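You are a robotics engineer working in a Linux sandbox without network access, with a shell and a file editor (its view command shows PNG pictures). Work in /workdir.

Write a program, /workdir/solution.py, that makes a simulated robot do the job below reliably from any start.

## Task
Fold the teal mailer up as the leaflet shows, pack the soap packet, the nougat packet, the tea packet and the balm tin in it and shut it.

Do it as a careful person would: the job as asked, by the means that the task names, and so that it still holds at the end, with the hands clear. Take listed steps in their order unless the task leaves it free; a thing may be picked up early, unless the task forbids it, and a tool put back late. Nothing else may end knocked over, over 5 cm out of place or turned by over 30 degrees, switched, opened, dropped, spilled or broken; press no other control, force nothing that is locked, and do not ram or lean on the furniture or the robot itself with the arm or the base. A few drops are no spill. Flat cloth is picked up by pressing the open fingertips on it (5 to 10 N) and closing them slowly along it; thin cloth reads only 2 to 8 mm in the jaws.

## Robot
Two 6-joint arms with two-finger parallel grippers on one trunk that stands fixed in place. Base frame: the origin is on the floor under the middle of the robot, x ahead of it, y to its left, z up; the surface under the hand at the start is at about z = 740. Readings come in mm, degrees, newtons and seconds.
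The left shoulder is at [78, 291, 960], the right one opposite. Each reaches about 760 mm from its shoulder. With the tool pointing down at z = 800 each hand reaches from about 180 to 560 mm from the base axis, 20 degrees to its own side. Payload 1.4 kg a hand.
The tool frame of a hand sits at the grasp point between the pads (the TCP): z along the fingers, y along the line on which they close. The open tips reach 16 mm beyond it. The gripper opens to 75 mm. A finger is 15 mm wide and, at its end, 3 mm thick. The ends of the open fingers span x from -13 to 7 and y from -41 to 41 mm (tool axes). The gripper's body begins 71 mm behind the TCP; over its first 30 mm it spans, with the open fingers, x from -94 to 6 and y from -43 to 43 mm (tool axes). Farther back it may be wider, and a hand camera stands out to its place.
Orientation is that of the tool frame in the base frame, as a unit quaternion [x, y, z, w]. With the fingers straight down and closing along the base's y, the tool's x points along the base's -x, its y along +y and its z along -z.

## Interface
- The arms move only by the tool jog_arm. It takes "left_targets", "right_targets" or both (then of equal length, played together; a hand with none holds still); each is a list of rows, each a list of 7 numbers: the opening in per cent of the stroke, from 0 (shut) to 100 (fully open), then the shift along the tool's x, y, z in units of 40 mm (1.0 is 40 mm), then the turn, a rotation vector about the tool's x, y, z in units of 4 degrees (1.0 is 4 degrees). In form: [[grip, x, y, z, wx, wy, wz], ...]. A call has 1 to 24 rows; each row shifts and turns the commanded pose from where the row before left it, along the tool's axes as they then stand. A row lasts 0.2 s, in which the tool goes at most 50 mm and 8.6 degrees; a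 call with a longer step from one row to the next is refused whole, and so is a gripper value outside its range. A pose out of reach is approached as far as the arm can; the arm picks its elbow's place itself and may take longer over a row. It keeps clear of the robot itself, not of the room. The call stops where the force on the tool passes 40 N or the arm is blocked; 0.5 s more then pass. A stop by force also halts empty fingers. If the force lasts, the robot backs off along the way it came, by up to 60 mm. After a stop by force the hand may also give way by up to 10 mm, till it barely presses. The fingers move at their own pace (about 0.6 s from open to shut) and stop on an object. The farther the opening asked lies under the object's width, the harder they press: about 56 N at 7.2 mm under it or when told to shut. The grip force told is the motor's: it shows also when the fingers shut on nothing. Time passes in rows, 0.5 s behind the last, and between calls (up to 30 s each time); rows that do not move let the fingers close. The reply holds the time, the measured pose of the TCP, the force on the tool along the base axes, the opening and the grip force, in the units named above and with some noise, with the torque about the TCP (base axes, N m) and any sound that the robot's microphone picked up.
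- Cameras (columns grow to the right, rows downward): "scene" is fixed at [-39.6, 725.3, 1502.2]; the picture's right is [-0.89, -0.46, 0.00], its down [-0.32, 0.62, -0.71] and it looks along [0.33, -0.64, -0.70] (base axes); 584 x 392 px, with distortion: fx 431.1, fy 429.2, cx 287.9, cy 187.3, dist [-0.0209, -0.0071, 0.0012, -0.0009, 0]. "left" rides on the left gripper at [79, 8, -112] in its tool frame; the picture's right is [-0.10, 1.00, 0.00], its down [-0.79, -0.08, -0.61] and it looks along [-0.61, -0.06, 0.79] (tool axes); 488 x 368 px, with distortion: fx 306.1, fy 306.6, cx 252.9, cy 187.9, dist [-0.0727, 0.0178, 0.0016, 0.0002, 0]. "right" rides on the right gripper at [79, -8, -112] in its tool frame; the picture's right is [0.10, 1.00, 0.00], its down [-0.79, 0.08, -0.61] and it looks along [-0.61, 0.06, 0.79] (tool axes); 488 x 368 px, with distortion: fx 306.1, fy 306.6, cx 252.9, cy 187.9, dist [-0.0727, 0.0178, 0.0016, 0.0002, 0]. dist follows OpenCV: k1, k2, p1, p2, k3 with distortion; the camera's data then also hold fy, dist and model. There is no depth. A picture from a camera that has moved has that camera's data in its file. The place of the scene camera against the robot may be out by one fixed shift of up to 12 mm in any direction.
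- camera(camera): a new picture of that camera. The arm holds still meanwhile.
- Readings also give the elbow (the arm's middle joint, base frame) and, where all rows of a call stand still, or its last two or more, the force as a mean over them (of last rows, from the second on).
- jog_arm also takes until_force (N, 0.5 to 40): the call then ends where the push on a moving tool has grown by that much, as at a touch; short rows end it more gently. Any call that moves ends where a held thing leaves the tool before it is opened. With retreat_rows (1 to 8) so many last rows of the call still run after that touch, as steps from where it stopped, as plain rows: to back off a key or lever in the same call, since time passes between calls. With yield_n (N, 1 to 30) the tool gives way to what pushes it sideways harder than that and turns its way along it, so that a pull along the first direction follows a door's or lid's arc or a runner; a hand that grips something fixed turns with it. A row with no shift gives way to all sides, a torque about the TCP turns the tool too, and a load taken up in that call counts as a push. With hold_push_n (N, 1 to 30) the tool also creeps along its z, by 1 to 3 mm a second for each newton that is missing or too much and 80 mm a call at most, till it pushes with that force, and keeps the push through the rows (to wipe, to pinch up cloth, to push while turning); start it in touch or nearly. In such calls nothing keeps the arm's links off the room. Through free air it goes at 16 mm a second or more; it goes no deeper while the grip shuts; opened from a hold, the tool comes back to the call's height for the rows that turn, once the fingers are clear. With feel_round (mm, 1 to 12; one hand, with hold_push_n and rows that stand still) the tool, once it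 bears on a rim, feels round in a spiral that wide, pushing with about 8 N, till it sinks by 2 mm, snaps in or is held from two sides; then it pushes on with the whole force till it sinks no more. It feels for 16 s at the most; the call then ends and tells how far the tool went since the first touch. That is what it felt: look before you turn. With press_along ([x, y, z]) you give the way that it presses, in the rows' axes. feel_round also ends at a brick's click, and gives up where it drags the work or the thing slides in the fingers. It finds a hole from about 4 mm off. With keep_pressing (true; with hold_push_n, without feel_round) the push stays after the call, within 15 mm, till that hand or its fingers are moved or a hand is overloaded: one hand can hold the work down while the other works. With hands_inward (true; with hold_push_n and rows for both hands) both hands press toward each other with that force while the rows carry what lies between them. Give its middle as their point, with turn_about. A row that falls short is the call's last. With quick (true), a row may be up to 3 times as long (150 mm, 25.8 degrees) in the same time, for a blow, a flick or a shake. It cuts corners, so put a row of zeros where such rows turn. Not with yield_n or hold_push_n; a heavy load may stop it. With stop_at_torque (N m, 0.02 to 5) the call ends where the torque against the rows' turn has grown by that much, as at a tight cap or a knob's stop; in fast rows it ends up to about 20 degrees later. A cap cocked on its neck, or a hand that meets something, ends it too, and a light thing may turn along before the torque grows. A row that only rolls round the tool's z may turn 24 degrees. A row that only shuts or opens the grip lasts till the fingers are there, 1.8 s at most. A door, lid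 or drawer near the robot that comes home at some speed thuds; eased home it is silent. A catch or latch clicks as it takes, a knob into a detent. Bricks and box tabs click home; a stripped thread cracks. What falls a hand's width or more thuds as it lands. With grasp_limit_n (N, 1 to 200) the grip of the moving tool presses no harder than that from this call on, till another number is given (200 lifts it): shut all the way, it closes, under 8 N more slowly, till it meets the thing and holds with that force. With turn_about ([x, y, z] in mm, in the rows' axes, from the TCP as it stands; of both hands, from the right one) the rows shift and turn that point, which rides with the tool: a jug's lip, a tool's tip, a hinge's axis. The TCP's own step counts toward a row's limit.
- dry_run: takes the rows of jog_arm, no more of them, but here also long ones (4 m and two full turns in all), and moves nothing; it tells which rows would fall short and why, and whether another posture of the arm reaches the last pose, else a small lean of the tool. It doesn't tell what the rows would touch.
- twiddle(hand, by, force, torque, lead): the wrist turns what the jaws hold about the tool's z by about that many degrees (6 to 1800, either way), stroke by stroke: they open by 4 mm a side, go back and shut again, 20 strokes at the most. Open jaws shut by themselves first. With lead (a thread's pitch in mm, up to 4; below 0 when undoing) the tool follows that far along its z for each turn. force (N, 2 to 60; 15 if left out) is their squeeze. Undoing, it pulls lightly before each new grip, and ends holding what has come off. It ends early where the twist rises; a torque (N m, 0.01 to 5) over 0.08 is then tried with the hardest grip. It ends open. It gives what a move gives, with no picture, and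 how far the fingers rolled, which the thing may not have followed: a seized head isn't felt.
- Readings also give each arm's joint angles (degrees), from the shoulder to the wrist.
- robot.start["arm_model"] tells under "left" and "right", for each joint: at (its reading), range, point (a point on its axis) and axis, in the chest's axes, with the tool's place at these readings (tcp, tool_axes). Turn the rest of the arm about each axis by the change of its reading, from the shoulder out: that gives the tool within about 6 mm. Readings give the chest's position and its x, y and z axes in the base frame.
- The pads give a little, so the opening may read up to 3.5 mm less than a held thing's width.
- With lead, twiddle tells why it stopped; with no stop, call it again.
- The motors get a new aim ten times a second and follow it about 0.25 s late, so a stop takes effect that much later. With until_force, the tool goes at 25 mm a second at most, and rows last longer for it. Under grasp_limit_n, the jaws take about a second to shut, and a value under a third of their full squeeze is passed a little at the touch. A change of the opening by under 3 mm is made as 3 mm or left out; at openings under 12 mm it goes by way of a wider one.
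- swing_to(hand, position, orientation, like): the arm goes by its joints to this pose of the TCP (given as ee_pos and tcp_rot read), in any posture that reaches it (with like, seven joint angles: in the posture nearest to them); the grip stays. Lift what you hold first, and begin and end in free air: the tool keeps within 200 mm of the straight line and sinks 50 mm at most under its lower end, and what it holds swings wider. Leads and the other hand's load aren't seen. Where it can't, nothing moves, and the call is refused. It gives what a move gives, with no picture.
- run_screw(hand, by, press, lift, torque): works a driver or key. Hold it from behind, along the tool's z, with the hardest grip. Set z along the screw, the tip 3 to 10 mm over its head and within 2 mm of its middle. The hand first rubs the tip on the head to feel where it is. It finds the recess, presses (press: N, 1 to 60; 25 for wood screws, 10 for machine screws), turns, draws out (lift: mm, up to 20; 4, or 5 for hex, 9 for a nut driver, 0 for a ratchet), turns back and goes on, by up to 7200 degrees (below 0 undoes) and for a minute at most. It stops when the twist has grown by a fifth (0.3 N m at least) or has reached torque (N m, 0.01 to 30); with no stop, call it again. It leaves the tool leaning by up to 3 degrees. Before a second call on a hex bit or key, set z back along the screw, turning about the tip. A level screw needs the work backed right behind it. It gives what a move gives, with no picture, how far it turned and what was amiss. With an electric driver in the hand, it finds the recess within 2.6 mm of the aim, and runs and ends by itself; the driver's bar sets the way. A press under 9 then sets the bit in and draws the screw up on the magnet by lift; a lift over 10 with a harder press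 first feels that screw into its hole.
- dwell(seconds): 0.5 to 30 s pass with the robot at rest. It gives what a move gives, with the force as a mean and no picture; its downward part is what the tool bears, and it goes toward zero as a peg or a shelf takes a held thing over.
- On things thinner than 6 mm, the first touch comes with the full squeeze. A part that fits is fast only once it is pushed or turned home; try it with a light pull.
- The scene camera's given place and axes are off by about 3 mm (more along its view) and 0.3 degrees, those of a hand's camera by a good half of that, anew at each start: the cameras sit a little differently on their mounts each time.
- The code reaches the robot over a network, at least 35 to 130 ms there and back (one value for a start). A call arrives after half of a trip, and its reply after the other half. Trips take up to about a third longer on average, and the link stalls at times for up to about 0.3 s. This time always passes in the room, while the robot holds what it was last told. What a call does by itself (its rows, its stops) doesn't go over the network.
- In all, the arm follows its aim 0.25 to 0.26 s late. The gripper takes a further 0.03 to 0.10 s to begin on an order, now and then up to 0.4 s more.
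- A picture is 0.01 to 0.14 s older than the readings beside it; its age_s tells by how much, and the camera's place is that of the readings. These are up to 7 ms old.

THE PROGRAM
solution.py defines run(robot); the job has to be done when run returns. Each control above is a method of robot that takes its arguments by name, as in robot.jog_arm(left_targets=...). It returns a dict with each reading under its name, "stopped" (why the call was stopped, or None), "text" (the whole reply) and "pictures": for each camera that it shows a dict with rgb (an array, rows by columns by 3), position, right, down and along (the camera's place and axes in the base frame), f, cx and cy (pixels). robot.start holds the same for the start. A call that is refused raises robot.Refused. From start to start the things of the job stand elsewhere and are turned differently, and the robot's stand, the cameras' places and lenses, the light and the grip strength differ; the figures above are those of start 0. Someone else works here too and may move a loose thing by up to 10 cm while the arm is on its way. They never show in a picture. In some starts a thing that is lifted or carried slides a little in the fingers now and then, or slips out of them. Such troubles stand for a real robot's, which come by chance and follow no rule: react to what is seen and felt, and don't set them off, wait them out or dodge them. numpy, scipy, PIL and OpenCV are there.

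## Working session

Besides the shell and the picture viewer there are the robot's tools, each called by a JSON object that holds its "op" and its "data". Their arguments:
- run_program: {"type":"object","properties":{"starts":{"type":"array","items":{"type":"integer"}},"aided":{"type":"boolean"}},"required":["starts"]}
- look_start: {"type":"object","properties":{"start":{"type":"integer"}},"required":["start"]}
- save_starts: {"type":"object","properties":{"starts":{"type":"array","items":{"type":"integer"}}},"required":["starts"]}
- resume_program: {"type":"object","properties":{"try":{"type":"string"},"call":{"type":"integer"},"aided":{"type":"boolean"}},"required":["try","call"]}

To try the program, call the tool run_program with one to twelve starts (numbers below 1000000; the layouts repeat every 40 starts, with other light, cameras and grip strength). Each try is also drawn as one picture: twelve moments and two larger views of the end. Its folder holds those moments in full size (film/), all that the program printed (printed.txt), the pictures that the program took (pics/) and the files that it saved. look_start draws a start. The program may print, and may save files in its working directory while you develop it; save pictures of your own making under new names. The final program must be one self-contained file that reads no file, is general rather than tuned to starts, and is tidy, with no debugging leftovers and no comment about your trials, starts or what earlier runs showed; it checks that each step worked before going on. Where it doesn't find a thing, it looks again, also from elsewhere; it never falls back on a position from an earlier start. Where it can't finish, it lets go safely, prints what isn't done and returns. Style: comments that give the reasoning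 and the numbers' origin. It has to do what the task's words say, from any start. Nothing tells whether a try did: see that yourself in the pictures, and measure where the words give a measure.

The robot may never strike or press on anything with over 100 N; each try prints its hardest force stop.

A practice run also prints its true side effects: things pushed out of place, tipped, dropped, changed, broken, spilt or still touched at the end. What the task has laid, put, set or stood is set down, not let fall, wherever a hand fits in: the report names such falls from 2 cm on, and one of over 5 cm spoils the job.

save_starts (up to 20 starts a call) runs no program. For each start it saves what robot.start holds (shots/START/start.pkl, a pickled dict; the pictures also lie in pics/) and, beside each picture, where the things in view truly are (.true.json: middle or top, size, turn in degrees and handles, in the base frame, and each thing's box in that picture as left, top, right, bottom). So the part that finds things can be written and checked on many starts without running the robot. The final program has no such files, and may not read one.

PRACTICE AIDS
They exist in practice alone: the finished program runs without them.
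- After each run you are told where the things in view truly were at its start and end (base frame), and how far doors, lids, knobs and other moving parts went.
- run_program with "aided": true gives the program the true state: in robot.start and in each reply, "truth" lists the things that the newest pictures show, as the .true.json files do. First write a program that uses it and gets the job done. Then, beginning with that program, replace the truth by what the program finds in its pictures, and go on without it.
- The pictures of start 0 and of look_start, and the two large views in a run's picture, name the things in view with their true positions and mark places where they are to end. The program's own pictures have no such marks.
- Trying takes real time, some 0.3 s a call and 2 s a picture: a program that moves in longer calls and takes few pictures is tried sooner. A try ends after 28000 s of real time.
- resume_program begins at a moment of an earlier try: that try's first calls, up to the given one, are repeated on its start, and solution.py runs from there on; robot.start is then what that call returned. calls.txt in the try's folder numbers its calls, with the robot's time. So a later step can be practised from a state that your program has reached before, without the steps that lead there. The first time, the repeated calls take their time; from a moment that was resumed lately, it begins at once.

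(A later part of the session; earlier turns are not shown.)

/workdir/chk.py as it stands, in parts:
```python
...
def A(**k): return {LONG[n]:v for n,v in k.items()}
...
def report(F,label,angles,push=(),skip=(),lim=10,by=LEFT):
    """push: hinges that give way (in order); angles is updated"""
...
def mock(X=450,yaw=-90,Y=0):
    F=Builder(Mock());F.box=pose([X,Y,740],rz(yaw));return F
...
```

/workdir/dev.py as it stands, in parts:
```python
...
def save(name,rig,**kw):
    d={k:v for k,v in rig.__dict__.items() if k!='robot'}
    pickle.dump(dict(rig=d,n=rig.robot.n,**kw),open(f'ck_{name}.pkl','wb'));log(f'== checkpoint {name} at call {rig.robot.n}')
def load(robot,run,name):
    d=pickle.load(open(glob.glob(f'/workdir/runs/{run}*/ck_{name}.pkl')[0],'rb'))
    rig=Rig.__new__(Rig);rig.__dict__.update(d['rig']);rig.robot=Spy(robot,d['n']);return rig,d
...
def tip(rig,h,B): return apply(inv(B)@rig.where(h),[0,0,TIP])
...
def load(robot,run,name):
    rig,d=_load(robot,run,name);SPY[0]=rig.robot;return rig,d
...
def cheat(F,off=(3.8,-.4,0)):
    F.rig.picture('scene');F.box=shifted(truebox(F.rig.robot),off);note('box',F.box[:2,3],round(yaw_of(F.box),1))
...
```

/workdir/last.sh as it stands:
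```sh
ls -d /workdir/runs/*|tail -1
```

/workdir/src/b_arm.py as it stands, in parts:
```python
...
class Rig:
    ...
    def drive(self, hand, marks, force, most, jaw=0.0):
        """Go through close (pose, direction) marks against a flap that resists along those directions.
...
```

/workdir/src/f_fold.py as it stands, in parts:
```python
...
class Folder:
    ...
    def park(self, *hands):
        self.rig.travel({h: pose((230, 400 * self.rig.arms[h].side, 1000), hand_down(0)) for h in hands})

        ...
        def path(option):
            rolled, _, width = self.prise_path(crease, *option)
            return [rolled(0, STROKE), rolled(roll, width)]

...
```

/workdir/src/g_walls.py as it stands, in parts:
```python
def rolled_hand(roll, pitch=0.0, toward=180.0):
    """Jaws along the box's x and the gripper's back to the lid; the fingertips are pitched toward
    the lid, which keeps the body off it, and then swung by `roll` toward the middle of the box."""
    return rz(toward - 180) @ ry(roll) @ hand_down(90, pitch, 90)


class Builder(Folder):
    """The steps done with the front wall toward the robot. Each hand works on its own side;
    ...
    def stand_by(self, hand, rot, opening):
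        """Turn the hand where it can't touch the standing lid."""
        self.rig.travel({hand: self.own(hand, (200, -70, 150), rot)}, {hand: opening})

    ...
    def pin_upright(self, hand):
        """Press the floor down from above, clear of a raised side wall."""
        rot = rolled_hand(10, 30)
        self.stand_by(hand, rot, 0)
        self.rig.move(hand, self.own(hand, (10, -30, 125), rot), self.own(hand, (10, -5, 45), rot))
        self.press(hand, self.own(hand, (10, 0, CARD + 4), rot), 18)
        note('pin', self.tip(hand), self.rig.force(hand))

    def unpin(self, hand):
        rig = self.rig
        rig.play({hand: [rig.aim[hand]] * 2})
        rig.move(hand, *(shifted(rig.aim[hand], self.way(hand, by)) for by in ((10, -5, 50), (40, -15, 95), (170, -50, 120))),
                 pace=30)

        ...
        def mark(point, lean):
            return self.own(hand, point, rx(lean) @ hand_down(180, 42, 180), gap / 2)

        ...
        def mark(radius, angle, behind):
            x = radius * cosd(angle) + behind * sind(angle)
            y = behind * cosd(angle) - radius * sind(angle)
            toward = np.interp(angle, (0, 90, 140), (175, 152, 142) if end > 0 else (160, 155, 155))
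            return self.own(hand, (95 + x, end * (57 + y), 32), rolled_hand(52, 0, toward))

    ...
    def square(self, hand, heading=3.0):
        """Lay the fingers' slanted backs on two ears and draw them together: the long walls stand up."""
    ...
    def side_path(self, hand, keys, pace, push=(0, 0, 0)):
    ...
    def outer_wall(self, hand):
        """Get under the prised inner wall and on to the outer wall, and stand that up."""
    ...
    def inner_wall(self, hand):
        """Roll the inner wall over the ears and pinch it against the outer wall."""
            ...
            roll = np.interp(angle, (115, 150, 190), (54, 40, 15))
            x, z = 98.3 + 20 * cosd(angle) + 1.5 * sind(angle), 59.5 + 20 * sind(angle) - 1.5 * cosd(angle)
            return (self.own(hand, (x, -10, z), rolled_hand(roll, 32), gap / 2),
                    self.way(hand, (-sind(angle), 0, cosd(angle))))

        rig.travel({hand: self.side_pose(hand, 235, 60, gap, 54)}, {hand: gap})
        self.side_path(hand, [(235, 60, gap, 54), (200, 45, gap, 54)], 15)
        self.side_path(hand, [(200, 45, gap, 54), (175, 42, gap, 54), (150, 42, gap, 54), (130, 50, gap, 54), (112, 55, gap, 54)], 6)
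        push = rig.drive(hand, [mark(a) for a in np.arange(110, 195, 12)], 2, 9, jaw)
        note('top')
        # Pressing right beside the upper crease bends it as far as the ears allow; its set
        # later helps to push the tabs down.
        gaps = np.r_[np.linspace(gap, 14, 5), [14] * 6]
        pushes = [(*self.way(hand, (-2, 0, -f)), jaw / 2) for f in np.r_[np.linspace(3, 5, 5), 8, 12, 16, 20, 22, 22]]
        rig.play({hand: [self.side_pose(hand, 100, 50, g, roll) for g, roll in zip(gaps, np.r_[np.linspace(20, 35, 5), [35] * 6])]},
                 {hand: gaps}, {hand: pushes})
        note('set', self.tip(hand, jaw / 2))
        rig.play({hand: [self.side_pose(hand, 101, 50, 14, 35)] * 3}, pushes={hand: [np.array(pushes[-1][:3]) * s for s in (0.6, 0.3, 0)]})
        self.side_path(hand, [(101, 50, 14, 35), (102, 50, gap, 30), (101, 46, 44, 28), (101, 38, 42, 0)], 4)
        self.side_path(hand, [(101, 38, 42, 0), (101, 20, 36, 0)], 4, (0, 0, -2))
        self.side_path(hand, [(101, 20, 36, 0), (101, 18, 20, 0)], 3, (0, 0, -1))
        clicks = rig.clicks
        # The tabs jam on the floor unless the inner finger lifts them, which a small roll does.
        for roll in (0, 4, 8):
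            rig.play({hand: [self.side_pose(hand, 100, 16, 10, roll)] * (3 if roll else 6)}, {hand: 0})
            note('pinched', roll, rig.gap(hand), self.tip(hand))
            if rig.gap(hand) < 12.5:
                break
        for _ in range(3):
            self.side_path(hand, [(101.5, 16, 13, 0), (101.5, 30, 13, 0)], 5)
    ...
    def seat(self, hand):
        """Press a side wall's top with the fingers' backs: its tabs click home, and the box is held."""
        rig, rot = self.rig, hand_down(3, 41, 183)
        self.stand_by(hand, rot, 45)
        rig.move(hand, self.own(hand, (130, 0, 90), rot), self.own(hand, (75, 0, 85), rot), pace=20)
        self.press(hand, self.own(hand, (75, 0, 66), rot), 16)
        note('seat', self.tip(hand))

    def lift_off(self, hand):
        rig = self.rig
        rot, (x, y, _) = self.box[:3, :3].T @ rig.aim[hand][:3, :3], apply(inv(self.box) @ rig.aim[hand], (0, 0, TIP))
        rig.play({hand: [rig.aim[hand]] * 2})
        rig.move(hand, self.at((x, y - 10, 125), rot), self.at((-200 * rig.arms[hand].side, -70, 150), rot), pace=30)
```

```bash
cd /workdir && cat $(sh last.sh)/log.txt | cut -c1-170 | sed 's/; the commanded pose.*//'
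```

```text
    [234.  14.   0.  54.] [234. -12.  16.] 0.0 | #210 F=74 B=76 lfe=79 rfe=80 lbe=74 ri=20 x=437 yaw=-90
    [206.   5.   0.  54.] [212.  -3.  11.] 0.0 | #211 
    [ 82.9 102.4   0.   54. ] [ 88. -10. 102.] 0.0 | #213 B=74 rfe=86 rbe=86 ro=79 rt=8 ri=35
    [190.  70.   0.  54.] [190. -10.  72.] 0.0 | #214 rfe=80 rbe=73 ro=37 rt=1 ri=22
pin [13.  -5.8  2.2] [-0.3  0.2 18.6] | #220 
    [234.  14.   0.  54.] [-235.  -11.   15.] 0.0 | #222 li=19
    [206.   5.   0.  54.] [-208.   -7.    7.] 0.0 | #223 
    [ 82.9 102.4   0.   54. ] [-86.  -8. 102.] 0.0 | #225 lfe=86 lbe=86 lo=81 lt=8 li=34
    [190.  70.   0.  54.] [-192.  -10.   72.] 0.0 | #226 lfe=79 lbe=74 lo=38 lt=1 li=21
rails [-105.   -19.8   14.5] | #231 B=82 lo=7 lt=-2 li=14 x=450 y=-25 yaw=-83
square [-108.4  -20.4    5.3] [-0.1  0.1  1.6] | #232 lo=0 lt=-0 yaw=-80
box [454.  -24.6] -79.6 | #233 
== checkpoint square at call 233
    [200.  45.  27.  54.] [201. -10.  48.] 26.9 | #235 ro=34
    [112.  55.  27.  54.] [116.  -9.  54.] 26.9 | #236 rfe=89 rbe=89 lo=4 ro=88 tilt=4
top | #248 rfe=106 rbe=106 lo=0 ro=94 y=-15 tilt=0
set [101.5 -57.5   5.5] | #249 rfe=80 rbe=80 ro=65 x=446 y=-12 yaw=-82
    [101.  38.  42.   0.] [124. -17.  39.] 40.6 | #251 rfe=95 lbe=78 rbe=93 lo=6 ro=91 x=460 y=5 yaw=-76 tilt=6
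    [101.  20.  36.   0.] [117. -20.  16.] 37.4 | #252 rfe=98 lbe=74 rbe=97 lo=1 x=458 y=12 yaw=-79 tilt=0
    [101.  18.  20.   0.] [104. -17.  15.] 19.9 | #253 rfe=89 rbe=89 ro=88
pinched 0 0.0 [ 95.9 -12.4  15.3] | #254 ro=85 ri=24
    [101.5  30.   13.    0. ] [104. -14.  26.] 12.9 | #255 rfe=86 rbe=86 lo=3 ro=80
again 0.0 | #256 rt=3 x=460
light 0.0 | #257 
slid [102.2 -33.3   1.3] 0.0 | #258 ri=27
    [101.5  30.   13.    0. ] [103. -13.  26.] 12.9 | #260 lbe=78 lo=7 ri=25 x=467 y=15 yaw=-75 tilt=5
again 0.0 | #261 ro=77
light 0.0 | #262 
slid [102.2 -24.4   3.9] 0.0 | #263 rfe=83 lbe=74 rbe=82 lo=3 ro=72 rt=6 ri=32 x=469 tilt=0
    [101.5  30.   13.    0. ] [104. -14.  26.] 12.9 | #265 rfe=85 lbe=76 rbe=85 lo=6 ro=78 rt=2 ri=24 x=472 y=17 yaw=-73 tilt=3
again 0.0 | #266 rbe=83 ro=74
light 0.0 | #267 
slid [101.5 -26.2   1.9] 0.0 | #268 rfe=83 lbe=74 lo=3 ro=72 rt=6 ri=31 y=19 tilt=0
off | #271 rfe=80 ro=53 rt=1 ri=22 x=479 y=22 yaw=-70
seat [100.1 -20.1   1.9] | #274 
Traceback (most recent call last):
  File "/workdir/dev.py", line 73, in run
    try: f(robot)
         ~^^^^^^^
  File "solution.py", line 8, in run
    F.inner_wall(RIGHT);F.seat(RIGHT);assert rig.clicks;F.lift_off(LEFT);cheat(F);save('seat',rig,B=F.box)
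                                             ^^^^^^^^^^
AssertionError

wall 176
```

```bash
cd /workdir && cat > t3.py <<'E'
from chk import *
F=mock(438);a=A(B=75,F=75,T=10,lbe=74,lfe=80,rbe=74,rfe=80,li=21,ri=21,ro=38,lo=38)
F.pin_upright(RIGHT);F.outer_wall(LEFT);F.rig.rec=[]
F.square(LEFT);F.lift_off(RIGHT);s=report(F,'sq',a,push=['T'])
E
python t3.py
cat > solution.py <<'E'
import sys; sys.path.insert(0,'/workdir')
from dev import *
@guarded
def run(robot):
    rig,d=load(robot,'051','ears');spy=rig.robot;F=Builder(rig);F.box=d['B']
    F.outer_wall(RIGHT);F.unpin(LEFT);F.stand_by(LEFT,rolled_hand(54,32),0);F.pin_upright(RIGHT);F.outer_wall(LEFT);save('outer',rig,B=F.box)
    F.square(LEFT);F.lift_off(RIGHT);cheat(F);save('square',rig,B=F.box);assert F.tip(LEFT)[2]>35
    F.inner_wall(RIGHT);F.seat(RIGHT);assert rig.clicks;F.lift_off(LEFT);cheat(F);save('seat',rig,B=F.box)
    F.inner_wall(LEFT);F.seat(LEFT);F.lift_off(LEFT);F.lift_off(RIGHT);F.park(*HANDS);cheat(F);save('side2',rig,B=F.box)
E
```

```text
sq: n=50 m=19 arm=(42, 'cam', 'rail', 37) T->10 L.li:fin=0@19 L.lfe:tip=0@22 L.lfe:fin=0@33 L.lbe:tip=4@22 L.lbe:fin=0@22 L.li:rail=0@32
```

{"op": "resume_program", "data": {"try": "051_start8", "call": 208, "aided": true}}

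```text
start 8: the program ran to its end; ended at 485 s after 66 calls; force stops 0; side effects: welcome mailer left front ear is still touched; welcome mailer left back ear is still touched; welcome mailer right inner is still touched; picture: runs/062_start8/film.png
truly, at the start (base frame, mm): teal mailer middle [376.0, -87.0, 741.0], turned -10.0 degrees; soap packet middle [225.0, 265.0, 751.0], turned -72.0 degrees; teal mailer inside top [376.0, -83.0, 743.0], turned -10.0 degrees; nougat packet middle [215.0, 170.0, 750.0], turned 69.0 degrees; tea packet middle [242.0, -246.0, 751.0], turned 179.0 degrees; balm tin middle [375.0, -298.0, 751.0], turned 119.0 degrees; teal mailer left lid wing middle [299.0, 100.0, 741.0], turned to 0.0 degrees (shut 90.0, open 0.0); teal mailer lid middle [405.0, 80.0, 741.0], turned to -0.0 degrees (shut 90.0, open 0.0); teal mailer left back ear middle [273.0, 17.0, 741.0], turned to 0.0 degrees (shut 90.0, open 0.0); teal mailer tuck flap middle [419.0, 159.0, 741.0], turned to -0.0 degrees (shut 90.0, open 0.0); teal mailer back wall middle [391.0, -2.0, 741.0], turned to -0.0 degrees (shut 90.0, open 0.0); teal mailer left outer wall middle [250.0, -64.0, 741.0], turned to -0.0 degrees (shut 90.0, open 0.0); teal mailer left front ear middle [243.0, -148.0, 741.0], turned to -0.0 degrees (shut 90.0, open 0.0); teal mailer left wall top middle [218.0, -59.0, 741.0], turned to 0.0 degrees (shut 90.0, open 0.0); teal mailer front wall middle [361.0, -171.0, 741.0], turned to 0.0 degrees (shut 90.0, open 0.0); teal mailer left inner wall middle [187.0, -53.0, 741.0], turned to 0.0 degrees (shut 90.0, open 0.0)
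truly, at the end (base frame, mm): teal mailer middle [452.0, 60.0, 741.0], turned -84.0 degrees; soap packet middle [225.0, 265.0, 751.0], turned -72.0 degrees; teal mailer inside top [456.0, 60.0, 743.0], turned -84.0 degrees; nougat packet middle [215.0, 170.0, 750.0], turned 69.0 degrees; tea packet middle [242.0, -246.0, 751.0], turned 179.0 degrees; balm tin middle [381.0, -283.0, 751.0], turned 118.0 degrees; teal mailer right inner wall middle [468.0, -100.0, 775.0], turned to 41.8 degrees (shut 90.0, open 0.0); teal mailer left front ear middle [412.0, 153.0, 769.0], turned to 86.4 degrees (shut 90.0, open 0.0); teal mailer right front ear middle [431.0, -42.0, 769.0], turned to 80.3 degrees (shut 90.0, open 0.0); teal mailer front wall middle [397.0, 54.0, 770.0], turned to 90.8 degrees (shut 90.0, open 0.0); teal mailer left back ear middle [481.0, 166.0, 774.0], turned to 70.7 degrees (shut 90.0, open 0.0); teal mailer right wall top middle [468.0, -98.0, 744.0], turned to 49.1 degrees (shut 90.0, open 0.0); teal mailer right outer wall middle [465.0, -67.0, 741.0], turned to -0.1 degrees (shut 90.0, open 0.0); teal mailer back wall middle [515.0, 66.0, 770.0], turned to 77.6 degrees (shut 90.0, open 0.0); teal mailer left outer wall middle [440.0, 184.0, 753.0], turned to 23.6 degrees (shut 90.0, open 0.0); teal mailer right back ear middle [502.0, -38.0, 774.0], turned to 72.7 degrees (shut 90.0, open 0.0)
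truly, parts that move: teal mailer left lid wing turns from 90 (shut) to 0 (open) degrees: 0 at the start, 0 to 0.1 on the way, 0.1 at the end; teal mailer lid turns from 90 (shut) to 0 (open) degrees: -0 at the start, -0.8 to -0 on the way, -0.5 at the end; teal mailer left back ear turns from 90 (shut) to 0 (open) degrees: 0 at the start, 0 to 86.5 on the way, 70.7 at the end; teal mailer tuck flap turns from 90 (shut) to 0 (open) degrees: -0 at the start, -0 to -0 on the way, -0 at the end; teal mailer back wall turns from 90 (shut) to 0 (open) degrees: -0 at the start, -0 to 84.6 on the way, 77.6 at the end; teal mailer left outer wall turns from 90 (shut) to 0 (open) degrees: -0 at the start, -0 to 81.2 on the way, 23.6 at the end; teal mailer left front ear turns from 90 (shut) to 0 (open) degrees: -0 at the start, -0 to 86.7 on the way, 86.4 at the end; teal mailer left wall top turns from 90 (shut) to 0 (open) degrees: 0 at the start, -0.2 to 8.8 on the way, -0.2 at the end
```

```bash
cd /workdir && cat $(sh last.sh)/log.txt | cut -c1-170 | sed 's/; the commanded pose.*//' | tail -n +10
```

```text
== checkpoint outer at call 226
rails [-89.5  -0.2  55.3] | #229 F=76 lo=16
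square [-93.    1.1  48.4] [ 1.1  2.4 15.6] | #230 F=86 B=84 lfe=78 lbe=70 rbe=76 lo=14 li=20
box [440.5   0.5] -90.1 | #233 
== checkpoint square at call 233
    [200.  45.  27.  54.] [200. -10.  47.] 26.9 | #235 ro=33
    [112.  55.  27.  54.] [115. -11.  53.] 26.9 | #236 rfe=89 rbe=89 ro=88
top | #245 ro=90 rt=70 ri=42
   #246 stopped: stopped in row 8 (right hand): the held thing left the tool
   restated left 435.0 [ 1.  -0.2 15.4] None | #247 F=88 B=83 lfe=76 rfe=85 rbe=81 lo=20 ro=52 rt=50 ri=22 x=443 y=43 yaw=-92
   restated right 435.8 [ 0.1 -0.8 -1.2] None | #248 lo=17
set [115.6 -60.7   6.1] | #249 rfe=84 lo=16 lt=-0 ro=36 rt=46 x=440
    [101.  38.  42.   0.] [88.  6. 62.] 44.1 | #251 F=90 B=76 lfe=78 rfe=90 rbe=100 lo=14 ro=90 rt=68 ri=24 x=449 y=47 yaw=-87
    [101.  20.  36.   0.] [81.  6. 61.] 36.7 | #252 
    [101.  18.  20.   0.] [65. 15. 61.] 19.9 | #253 lfe=80 rbe=97 ro=89 rt=70 x=454 y=50 yaw=-85
pinched 0 0.0 [54.7 16.7 63.7] | #254 rbe=86 ro=80 rt=75 ri=19
    [101.5  30.   13.    0. ] [64. 18. 63.] 13.3 | #255 ro=76 rt=73 ri=27
again 0.0 | #256 rfe=85 rbe=73 ro=31 rt=84 ri=30
light 0.0 | #257 
slid [113.1 -21.9   2.4] 0.0 | #258 rfe=80 ro=0 rt=77 x=449 yaw=-87
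    [101.5  30.   13.    0. ] [123. -18.  21.] 12.9 | #260 lo=17 ro=17 rt=68 ri=25
again 0.0 | #261 lo=19 ro=20 rt=63
light 0.0 | #262 
slid [112.3 -22.6   2.4] 0.0 | #263 lfe=81 ro=1 rt=78 ri=31
    [101.5  30.   13.    0. ] [120. -17.  22.] 12.9 | #265 lfe=84 lo=23 ro=19 rt=64 ri=25 y=54
again 0.0 | #266 ro=21 rt=61
light 0.0 | #267 rfe=82
slid [111.4 -26.4   2. ] 0.0 | #268 rfe=80 ro=11 rt=70 ri=29
off | #271 B=78 lfe=87 rfe=86 ro=38 rt=49 ri=22 x=452 y=60 yaw=-84
seat [81.8  0.5 56.5] | #274 rfe=80 ro=-0 ri=42
Traceback (most recent call last):
  File "/workdir/dev.py", line 73, in run
    try: f(robot)
         ~^^^^^^^
  File "solution.py", line 8, in run
    F.inner_wall(RIGHT);F.seat(RIGHT);assert rig.clicks;F.lift_off(LEFT);cheat(F);save('seat',rig,B=F.box)
                                             ^^^^^^^^^^
AssertionError

wall 176
```

```bash
cd /workdir && python - <<'E'
s=open('src/g_walls.py').read()
a=s.index("        # Pressing right beside the upper crease");b=s.index("        clicks = rig.clicks")
s=s[:a]+'''        self.side_path(hand, [(103, 49, gap, 15), (101, 40, gap, 0)], 3, (0, 0, -3))
        self.side_path(hand, [(101, 40, gap, 0), (101, 28, gap, 0)], 3, (0, 0, -3))
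        self.side_path(hand, [(101, 28, gap, 0), (101, 17, gap, 0)], 3, (0, 0, -2))
'''+s[b:]
s=s.replace("push = rig.drive(hand, [mark(a) for a in np.arange(110, 195, 12)]","rig.drive(hand, [mark(a) for a in np.arange(110, 195, 12)]")
open('src/g_walls.py','w').write(s)
E
cat > solution.py <<'E'
import sys; sys.path.insert(0,'/workdir')
from dev import *
@guarded
def run(robot):
    rig,d=load(robot,'062','square');spy=rig.robot;F=Builder(rig);F.box=d['B']
    F.inner_wall(RIGHT);F.seat(RIGHT);assert rig.clicks;F.lift_off(LEFT);cheat(F);save('seat',rig,B=F.box)
    F.inner_wall(LEFT);F.seat(LEFT);F.lift_off(LEFT);F.lift_off(RIGHT);F.park(*HANDS);cheat(F);save('side2',rig,B=F.box)
E
```

```text
(no output)
```

{"op": "resume_program", "data": {"try": "062_start8", "call": 233, "aided": true}}

```text
start 8: the program ran to its end; ended at 533 s after 71 calls; force stops 0; side effects: none; picture: runs/063_start8/film.png
truly, at the start (base frame, mm): teal mailer middle [376.0, -87.0, 741.0], turned -10.0 degrees; soap packet middle [225.0, 265.0, 751.0], turned -72.0 degrees; teal mailer inside top [376.0, -83.0, 743.0], turned -10.0 degrees; nougat packet middle [215.0, 170.0, 750.0], turned 69.0 degrees; tea packet middle [242.0, -246.0, 751.0], turned 179.0 degrees; balm tin middle [375.0, -298.0, 751.0], turned 119.0 degrees; teal mailer left lid wing middle [299.0, 100.0, 741.0], turned to 0.0 degrees (shut 90.0, open 0.0); teal mailer lid middle [405.0, 80.0, 741.0], turned to -0.0 degrees (shut 90.0, open 0.0); teal mailer left back ear middle [273.0, 17.0, 741.0], turned to 0.0 degrees (shut 90.0, open 0.0); teal mailer tuck flap middle [419.0, 159.0, 741.0], turned to -0.0 degrees (shut 90.0, open 0.0); teal mailer back wall middle [391.0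, -2.0, 741.0], turned to -0.0 degrees (shut 90.0, open 0.0); teal mailer left outer wall middle [250.0, -64.0, 741.0], turned to -0.0 degrees (shut 90.0, open 0.0); teal mailer left front ear middle [243.0, -148.0, 741.0], turned to -0.0 degrees (shut 90.0, open 0.0); teal mailer left wall top middle [218.0, -59.0, 741.0], turned to 0.0 degrees (shut 90.0, open 0.0); teal mailer front wall middle [361.0, -171.0, 741.0], turned to 0.0 degrees (shut 90.0, open 0.0); teal mailer left inner wall middle [187.0, -53.0, 741.0], turned to 0.0 degrees (shut 90.0, open 0.0)
truly, at the end (base frame, mm): teal mailer middle [434.0, -3.0, 741.0], turned -91.0 degrees; soap packet middle [225.0, 265.0, 751.0], turned -72.0 degrees; teal mailer inside top [438.0, -3.0, 743.0], turned -91.0 degrees; nougat packet middle [215.0, 170.0, 750.0], turned 69.0 degrees; tea packet middle [242.0, -246.0, 751.0], turned 179.0 degrees; balm tin middle [381.0, -283.0, 751.0], turned 118.0 degrees; teal mailer right wall top middle [432.0, -98.0, 800.0], turned to 88.6 degrees (shut 90.0, open 0.0); teal mailer right front ear middle [401.0, -98.0, 769.0], turned to 89.5 degrees (shut 90.0, open 0.0); teal mailer right lid wing middle [495.0, -113.0, 855.0], turned to 0.0 degrees (shut 90.0, open 0.0); teal mailer left front ear middle [405.0, 95.0, 769.0], turned to 83.4 degrees (shut 90.0, open 0.0); teal mailer right outer wall middle [432.0, -102.0, 771.0], turned to 89.5 degrees (shut 90.0, open 0.0); teal mailer left outer wall middle [437.0, 124.0, 748.0], turned to 13.8 degrees (shut 90.0, open 0.0); teal mailer right inner wall middle [432.0, -95.0, 771.0], turned to 90.6 degrees (shut 90.0, open 0.0); teal mailer right back ear middle [465.0, -99.0, 770.0], turned to 89.5 degrees (shut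 90.0, open 0.0); teal mailer left back ear middle [472.0, 101.0, 770.0], turned to 65.7 degrees (shut 90.0, open 0.0)
truly, parts that move: teal mailer left lid wing turns from 90 (shut) to 0 (open) degrees: 0 at the start, 0 to 0.1 on the way, 0.1 at the end; teal mailer lid turns from 90 (shut) to 0 (open) degrees: -0 at the start, -0.8 to -0 on the way, -0.7 at the end; teal mailer left back ear turns from 90 (shut) to 0 (open) degrees: 0 at the start, 0 to 86.5 on the way, 65.7 at the end; teal mailer tuck flap turns from 90 (shut) to 0 (open) degrees: -0 at the start, -0 to 10.5 on the way, 10.5 at the end; teal mailer back wall turns from 90 (shut) to 0 (open) degrees: -0 at the start, -0 to 86.9 on the way, 86.9 at the end; teal mailer left outer wall turns from 90 (shut) to 0 (open) degrees: -0 at the start, -0 to 81.2 on the way, 13.8 at the end; teal mailer left front ear turns from 90 (shut) to 0 (open) degrees: -0 at the start, -0 to 90.7 on the way, 83.4 at the end; teal mailer left wall top turns from 90 (shut) to 0 (open) degrees: 0 at the start, -0.2 to 8.8 on the way, -0.2 at the end
```

```bash
cd /workdir && cat $(sh last.sh)/log.txt | cut -c1-170 | sed 's/; the commanded pose.*//' | tail -n +3
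```

```text
top | #245 ro=90 rt=71 ri=40
    [101.  40.  27.   0.] [98. -9. 44.] 26.9 | #246 rt=92 ri=43
    [101.  28.  27.   0.] [98. -8. 34.] 27.3 | #247 ri=54
    [101.  17.  27.   0.] [99. -6. 23.] 27.3 | #248 ri=62
pinched 0 8.6 [93.5 -5.7 23.9] | #249 rt=69 ri=111
    [101.5  30.   13.    0. ] [99. -9. 29.] 13.3 | #250 lbe=68 lo=16 rt=71 ri=103 tilt=2
again 8.6 | #251 lfe=75 lbe=66 rt=69 ri=111 x=435 y=-2
light 9.4 | #252 
   #253 heard: click, click
slid [ 96.8 -11.   14.1] 9.8 | #253 lfe=73 lbe=63 lo=14 rt=80 ri=101 tilt=0
off | #256 
seat [79.6 -3.1 56.7] | #259 rt=85 ri=95
box [438.1  -3.1] -91.4 | #262 F=88 B=86 T=10
== checkpoint seat at call 262
    [200.  45.  27.  54.] [-201.  -10.   47.] 27.3 | #264 
    [112.  55.  27.  54.] [-113.  -12.   51.] 27.3 | #265 
top | #274 
    [101.  40.  27.   0.] [-107.  -21.   32.] 27.3 | #275 lfe=75 rt=86
    [101.  28.  27.   0.] [-106.  -20.   21.] 27.3 | #276 
    [101.  17.  27.   0.] [-105.  -16.   14.] 27.3 | #277 lfe=80
pinched 0 2.0 [-93.9 -15.3  12.7] | #278 lfe=91 ri=93
    [101.5  30.   13.    0. ] [-102.  -13.   26.] 13.3 | #279 lfe=83
again 2.0 | #280 lfe=90
light 2.7 | #281 
slid [-94.  -11.1  14.9] 2.7 | #282 F=91
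    [101.5  30.   13.    0. ] [-104.  -10.   27.] 13.3 | #284 lfe=83
again 2.0 | #285 lfe=90 lbe=65 rt=88
light 2.7 | #286 
slid [-94.4  -9.8  14.6] 2.7 | #287 
    [101.5  30.   13.    0. ] [-103.  -11.   26.] 13.3 | #289 lfe=83
again 2.0 | #290 lfe=90
light 2.7 | #291 
slid [-94.5 -10.4  12.5] 3.1 | #292 
off | #295 lfe=83 ri=91
seat [-81.9  -3.3  49.4] | #298 
box [437.8  -3.4] -91.1 | #304 
== checkpoint side2 at call 304
wall 178
```

```bash
cd /workdir && ls && wc -l src/*.py dev.py chk.py && cat src/a_geom.py src/b_arm.py
```

```text
__pycache__
cal0.pkl
cal0.py
cal1.py
cam.py
chk.py
coll.npy
collset.pkl
dev.py
dry.pkl
exp.py
fit0.py
fitbody.py
fitcoll.py
fitcoll2.py
geo0.py
kin.py
last.sh
lib.py
mont.py
pics
rect.py
runs
shots
solution.py
src
start0
stiff.py
t1.py
t2.py
t3.py
tr.py
truepose.npy
two.py
v
  100 src/a_geom.py
  295 src/b_arm.py
   45 src/c_view.py
  117 src/d_blank.py
   47 src/e_model.py
  154 src/f_fold.py
  192 src/g_walls.py
   96 dev.py
  134 chk.py
 1180 total
import re

import numpy as np
import cv2
from scipy.optimize import least_squares
from scipy.spatial.transform import Rotation

LEFT, RIGHT = "left", "right"
HANDS = (LEFT, RIGHT)


class Trouble(Exception):
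    """A step could not be done, or did not hold."""


# ---------------------------------------------------------------- geometry

def unit(v):
    v = np.asarray(v, float)
    return v / np.linalg.norm(v)


def turn(axis, degrees):
    """Rotation matrix about a unit axis."""
    x, y, z = axis
    k = np.array([[0, -z, y], [z, 0, -x], [-y, x, 0.0]])
    a = np.radians(degrees)
    return np.eye(3) + np.sin(a) * k + (1 - np.cos(a)) * k @ k


def rx(degrees):
    return turn((1, 0, 0), degrees)


def ry(degrees):
    return turn((0, 1, 0), degrees)


def rz(degrees):
    return turn((0, 0, 1), degrees)


def from_rotvec(degrees):
    angle = np.linalg.norm(degrees)
    return turn(np.asarray(degrees) / angle, angle) if angle > 1e-9 else np.eye(3)


def rotvec(rot):
    return np.degrees(cv2.Rodrigues(np.ascontiguousarray(rot))[0].ravel())


def pose(position=(0, 0, 0), rot=np.eye(3)):
    t = np.eye(4)
    t[:3, :3], t[:3, 3] = rot, position
    return t


def inv(t):
    return pose(-t[:3, :3].T @ t[:3, 3], t[:3, :3].T)


def apply(t, points):
    return np.asarray(points, float) @ t[:3, :3].T + t[:3, 3]


def shifted(t, by):
    return pose(t[:3, 3] + by, t[:3, :3])


def wrap(degrees):
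    return (degrees + 180) % 360 - 180


def yaw_of(t):
    return np.degrees(np.arctan2(t[1, 0], t[0, 0]))


def cosd(a):
    return np.cos(np.radians(a))


def sind(a):
    return np.sin(np.radians(a))


def blend(a, b, share):
    """The pose that share of the way from a to b."""
    spin = rotvec(a[:3, :3].T @ b[:3, :3])
    return pose(a[:3, 3] + share * (b[:3, 3] - a[:3, 3]), a[:3, :3] @ from_rotvec(spin * share))


def apart(a, b):
    """Distance (mm) and angle (degrees) between two poses."""
    return np.linalg.norm(a[:3, 3] - b[:3, 3]), np.linalg.norm(rotvec(a[:3, :3].T @ b[:3, :3]))


def hand_down(heading, lean=0.0, toward=0.0):
    """Tool axes with the fingers down and the gripper's back (its -x) facing `heading`;
    then the fingertips are swung by `lean` degrees to the direction `toward`."""
    return turn((sind(toward), -cosd(toward), 0), lean) @ rz(heading) @ np.diag([-1.0, 1, -1])
# -------------------------------------------------------------------- arms

JOINTS = [0, 1, 3, 4, 5, 6]     # the third of the seven listed joints is a fixed dummy
TIP = 16.0                      # the fingertips reach this far beyond the TCP
STROKE = 75.0
# Degrees by which each joint yields per N m of gravity load without its motor
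# noticing, and rough link masses (kg) for that load; both fitted to camera measurements.
SAG = np.array([0.0, 0.06, 0.12, 0.7, 0.5, 0.0])
MASSES = (1.2, 1.0, 0.45, 0.4, 0.9)
# The motors hold their aim like springs (N m per radian, from force against lag).
STIFFNESS = np.array([80.0, 80.0, 80.0, 11.0, 10.0, 10.0])
FLEX = 0.6                      # mm a newton by which links and gears give unseen by the motors
# Corners of the gripper's body and the hand camera (tool frame). They must keep out of the
# plate that carries the arms, which with the robot's own margin reaches to x = 188.
HULL = np.array([(x, y, z) for x in (-94, 6) for y in (-43, 43) for z in (-71, -101)] + [(95, 0, -112)]
                + [(-44 + x, y, -170) for x, y in ((34, 0), (-34, 0), (0, 34), (0, -34))], float)
PLATE_FRONT, PLATE_BOTTOM, PLATE_TOP = 188.0, 790.0, 905.0


class Arm:
    """Kinematics of one arm, with the joint offsets that separate its readings from the truth."""

    def __init__(self, start, hand):
        model = start["arm_model"][hand]
        chest = np.array(start["chest position"], float)
        self.hand = hand
        self.side = 1 if hand == LEFT else -1
        self.rest = np.array(model["at"], float)[JOINTS]
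        self.low, self.high = np.array(model["range"], float)[JOINTS].T
        self.points = np.array(model["point"], float)[JOINTS] + chest
        self.axes = np.array([unit(a) for a in np.array(model["axis"])[JOINTS]])
        tool = Rotation.from_matrix(np.array(model["tool_axes"]).T).as_matrix()
        self.tool = pose(np.array(model["tcp"]) + chest, tool)
        self.offsets = np.zeros(6)
        self.mount = np.eye(4)      # error of the camera's seat on the hand

    def chain(self, q):
        """Tool pose, and a point and the axis of each joint, at joint angles q."""
        rot, shift = np.eye(3), np.zeros(3)
        points, axes = np.empty((6, 3)), np.empty((6, 3))
        for i in range(6):
            points[i], axes[i] = rot @ self.points[i] + shift, rot @ self.axes[i]
            rot = rot @ turn(self.axes[i], q[i] - self.rest[i])
            shift = points[i] - rot @ self.points[i]
        return pose(shift, rot) @ self.tool, points, axes

    def forward(self, q):
        return self.chain(q)[0]

    def solve(self, target, q):
        """Joint angles nearest to q for a tool pose, and the miss in mm (1 degree counts 3.5 mm)."""
        q = np.array(q, float)
        for _ in range(40):
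            tool, points, axes = self.chain(q)
            spin = np.radians(rotvec(target[:3, :3] @ tool[:3, :3].T))
            miss = np.r_[target[:3, 3] - tool[:3, 3], 200 * spin]
            if np.linalg.norm(miss) < 0.05:
                break
            jac = np.vstack([np.cross(axes, tool[:3, 3] - points).T, 200 * axes.T])
            step = np.degrees(np.linalg.solve(jac.T @ jac + 25 * np.eye(6), jac.T @ miss))
            q = np.clip(q + step * min(1, 20 / np.abs(step).max()), self.low, self.high)
        return q, np.linalg.norm(miss)

    def sag(self, q):
        tool, points, axes = self.chain(q)
        centres = [(points[1] + points[2]) / 2, (points[2] + points[3]) / 2, points[3], points[4],
                   apply(tool, (-40, 0, -110))]
        torque = np.zeros(6)
        for centre, mass, carried_by in zip(centres, MASSES, (2, 3, 3, 4, 6)):
            moment = np.cross(centre - points[:carried_by], (0, 0, -9.81e-3 * mass))
            torque[:carried_by] += (moment * axes[:carried_by]).sum(1)
        return SAG * torque

    def error(self, q):
        """The rigid motion that takes the pose read at q to the true one."""
        return self.forward(q + self.offsets + self.sag(q)) @ inv(self.forward(q))

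    def give(self, q, push):
        """Degrees by which the joints lag their aim while the tool exerts `push`: a force in the
        base frame, at the fingertips or at the place along the jaws' line that a fourth number gives."""
        tool, points, axes = self.chain(q)
        at = apply(tool, (0, push[3] if len(push) > 3 else 0, TIP))
        torque = np.cross(axes, at - points) @ push[:3] / 1000
        return np.degrees(torque / STIFFNESS)

    def command_for(self, target, q, push=None):
        """The pose to ask for so that the tool truly comes to `target` and pushes there with the
        force `push`; the joint angles asked; the miss."""
        bias = self.offsets + self.sag(q)
        true_q, miss = self.solve(target, q + bias)
        q = true_q - self.offsets - self.sag(true_q - bias)
        if push is not None:
            q = q + self.give(q, push)
        return self.forward(q), q, miss

    def posture(self, target):
        """Joint angles for a true pose, whatever the arm's present ones; None if out of reach."""
        bearing = np.degrees(np.arctan2(target[1, 3] - self.points[0, 1], target[0, 3] - self.points[0, 0]))
        for roll in (0, -80, 80):
            _, q, miss = self.command_for(target, np.array([-bearing, 40, 85, 45, 90, roll]))
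            if miss < 0.5:
                return q
        return None

    def margin(self, q):
        """Degrees left to the nearest joint limit. The elbow is straight at 14, not at its limit."""
        return min((q - self.low).min(), (self.high - q).min(), q[2] - 24)


class Rig:
    """The robot's controls in terms of true tool poses."""

    carrying = False
    clicks = 0

    def __init__(self, robot):
        self.robot = robot
        self.reading = robot.start
        self.arms = {h: Arm(robot.start, h) for h in HANDS}
        self.command = {h: self.read_pose(h) for h in HANDS}
        self.opening = {h: self.reading[h + "_opening"] for h in HANDS}
        self.aim = {h: self.where(h) for h in HANDS}

    def read_pose(self, hand):
        rot = Rotation.from_quat(self.reading[hand + "_tcp_rot"]).as_matrix()
        return pose(self.reading[hand + "_ee_pos"], rot)

    def joints(self, hand):
        return np.array(self.reading[hand + "_joint angles"], float)[JOINTS]

    def where(self, hand):
        return self.arms[hand].error(self.joints(hand)) @ self.read_pose(hand)

    def force(self, hand):
        return np.array(self.reading[hand + "_force"], float)

    def gap(self, hand):
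        return self.reading[hand + "_opening"]

    @staticmethod
    def steps(first, waypoints, pace=40.0, spin=7.5):
        """One pose a row along straight legs; a row may take 50 mm and 8.6 degrees at the most."""
        rows = []
        for point in waypoints:
            distance, angle = apart(first, point)
            count = max(1, int(np.ceil(max(distance / pace, angle / spin) - 1e-6)))
            rows += [blend(first, point, (i + 1) / count) for i in range(count)]
            first = point
        return rows

    def trace(self, hand, rows, q=None, pushes=None):
        """Commands and joint angles for true poses, or None where the arm can't follow them."""
        arm = self.arms[hand]
        q = self.joints(hand) if q is None else q
        commands, angles = [], []
        for i, row in enumerate(rows):
            command, q, miss = arm.command_for(row, q, None if pushes is None else pushes[min(i, len(pushes) - 1)])
            x, _, z = apply(command, HULL).T
            if miss > 0.5 or arm.margin(q) < 0.5 or ((x < PLATE_FRONT) & (z > PLATE_BOTTOM) & (z < PLATE_TOP)).any():
                return None
            commands.append(command)
            angles.append(q)
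        return commands, angles

    def play(self, paths, openings=None, pushes=None, **options):
        """Run true poses, one a row, for one hand or both. False if the call was stopped."""
        count = max(len(p) for p in paths.values())
        plan = {}
        for hand, path in paths.items():
            path = list(path) + [path[-1]] * (count - len(path))
            traced = self.trace(hand, path, pushes=(pushes or {}).get(hand))
            if traced is None:
                raise Trouble(f"the {hand} arm can't reach where it has to go")
            gaps = list(np.atleast_1d((openings or {}).get(hand, self.opening[hand])))
            plan[hand] = list(zip(path, traced[0], gaps + [gaps[-1]] * (count - len(gaps))))
        done = 0
        while done < count:
            rows, ends, command = {hand: [] for hand in plan}, [], dict(self.command)
            for i in range(done, count):
                # A change of push moves the command too, which can make a row longer than allowed.
                parts = max(len(self.steps(command[h], [plan[h][i][1]], 49, 8.4)) for h in plan)
                if len(ends) + parts > 24:
                    break
                ends += [i] * parts
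                for hand in plan:
                    marks = [blend(command[hand], plan[hand][i][1], k / parts) for k in range(parts + 1)]
                    for a, b in zip(marks, marks[1:]):
                        step = inv(a) @ b
                        rows[hand].append([float(np.clip(100 * plan[hand][i][2] / STROKE, 0, 100)),
                                           *(step[:3, 3] / 40).tolist(), *(rotvec(step[:3, :3]) / 4).tolist()])
                    command[hand] = marks[-1]
            self.reading = self.robot.jog_arm(**{h + "_targets": r for h, r in rows.items()}, **options)
            self.clicks += sum(line.count("click") for line in self.reading["text"].splitlines() if "heard" in line)
            done = ends[-1] + 1
            for hand in plan:
                self.aim[hand], self.command[hand], self.opening[hand] = plan[hand][done - 1]
            why = self.reading["stopped"] or ""
            if why or "out of reach" in self.reading["text"]:
                # A springy flap that touches both fingers and gives way counts as a lost hold.
                row = re.search(r"row (\d+)", why)
                harmless = row and "left the tool" in why and not self.carrying
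                # A stop sets the commands of both hands back to poses that aren't told.
                for hand in sorted(HANDS, key=lambda h: h in plan):
                    if hand in plan or not harmless:
                        self.command[hand], self.aim[hand] = self.read_pose(hand), self.where(hand)
                    self.restate(hand)
                if not harmless:
                    return False
                done = max(ends[min(int(row[1]), len(ends)) - 1], ends[0] + (ends[0] < count - 1))
        return True

    def restate(self, hand):
        command = self.command[hand]
        self.reading = self.robot.swing_to(hand=hand, position=command[:3, 3].tolist(),
                                           orientation=Rotation.from_matrix(command[:3, :3]).as_quat().tolist(),
                                           like=list(self.reading[hand + "_joint angles"]))
        note('   restated', hand, self.reading['time'], self.force(hand), self.reading['stopped'])

    def move(self, hand, *waypoints, pace=40.0, spin=7.5, opening=None, **options):
        rows = self.steps(self.aim[hand], waypoints, pace, spin)
        return self.play({hand: rows}, None if opening is None else {hand: opening}, **options)

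    def ease(self, hand, waypoints, pushes=None):
        """The least joint margin along these poses; -1 if the arm can't take them all."""
        q = self.arms[hand].posture(waypoints[0])
        traced = None if q is None else self.trace(hand, waypoints, q, pushes)
        return -1 if traced is None else min(self.arms[hand].margin(q) for q in traced[1])

    def route(self, hand, goal):
        """Rows to a pose in free air. The position goes straight, but the turn follows the joints,
        since the shortest turn may lie beyond the wrist's range."""
        arm, start = self.arms[hand], self.aim[hand]
        first, last = self.joints(hand), arm.posture(goal)
        if last is None:
            raise Trouble(f"the {hand} arm can't reach where it has to go")
        count = int(max(np.abs(last - first).max() / 6.5, apart(start, goal)[0] / 36, apart(start, goal)[1] / 6.5)) + 1
        shares = np.arange(1, count + 1) / count
        swung = [arm.error(q) @ arm.forward(q) for q in first + shares[:, None] * (last - first)]
        straight = [pose(blend(start, goal, s)[:3, 3], t[:3, :3]) for s, t in zip(shares, swung)]
        if self.trace(hand, straight) is not None:
            return straight
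        return [shifted(t, (0, 0, max(0, s[2, 3] - t[2, 3]))) for s, t in zip(straight, swung)]

    def travel(self, goals, openings=None):
        if not self.play({h: self.route(h, goal) for h, goal in goals.items()}, openings):
            raise Trouble("an arm was stopped on its way")

    def settle(self, hand, target, rounds=2, most=25.0):
        """Make up for the lag that friction and load leave between the aim and the hand."""
        for _ in range(rounds):
            lag = apply(target, (0, 0, TIP)) - apply(self.where(hand), (0, 0, TIP))
            lead = self.aim[hand][:3, 3] + lag - target[:3, 3]
            if np.linalg.norm(lag) < 1.2 or np.linalg.norm(lead) > most:
                break
            self.play({hand: [shifted(self.aim[hand], lag)] * 2})

    def drive(self, hand, marks, force, most, jaw=0.0):
        """Go through close (pose, direction) marks against a flap that resists along those directions.
        The arm gives 2 to 11 mm a newton, so each step is led by the force that the last lag showed."""
        arm, tip = self.arms[hand], (0, jaw, TIP)
        for mark, way in list(marks) + [marks[-1]]:
            for _ in range(5):
                push, target = force * way, shifted(mark, way * force * FLEX)
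                if not self.play({hand: self.steps(self.aim[hand], [target], 12)}, pushes={hand: [(*push, jaw)]}):
                    raise Trouble("a flap is stuck")
                q = self.joints(hand)
                soft = apply(arm.forward(q + arm.give(q, (*way, jaw))), tip) - apply(arm.forward(q), tip) + FLEX * way
                lag = apply(target, tip) - apply(self.where(hand), tip)
                if DEBUG: note('d%.1f' % force, *lag.round().astype(int), end=' ')
                force = float(np.clip(force + lag @ soft / (soft @ soft + 2), 0, most))
                if lag @ way < 6:
                    break
            else:
                break
        return push

    def back_off(self, hand, waypoints, push, pace=15.0):
        """Leave a loaded pose, dropping the push over the first rows."""
        rows = self.steps(self.aim[hand], waypoints, pace)
        self.play({hand: rows}, pushes={hand: [push * share for share in (0.75, 0.5, 0.25, 0)]})

    def move_both(self, waypoints, pace=40.0, spin=7.5, openings=None):
        return self.play({h: self.steps(self.aim[h], w, pace, spin) for h, w in waypoints.items()}, openings)

    def grip(self, hand, opening, **options):
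        return self.play({hand: [self.aim[hand]]}, {hand: opening}, **options)

    def picture(self, camera):
        data = self.robot.camera(camera=camera)["pictures"][camera]
        view = View(data, camera)
        if camera in HANDS:
            view.q, view.tool = self.joints(camera), self.read_pose(camera)
            view.seat = inv(view.tool) @ view.place
            view.place = self.where(camera) @ view.seat @ self.arms[camera].mount
        return view
```

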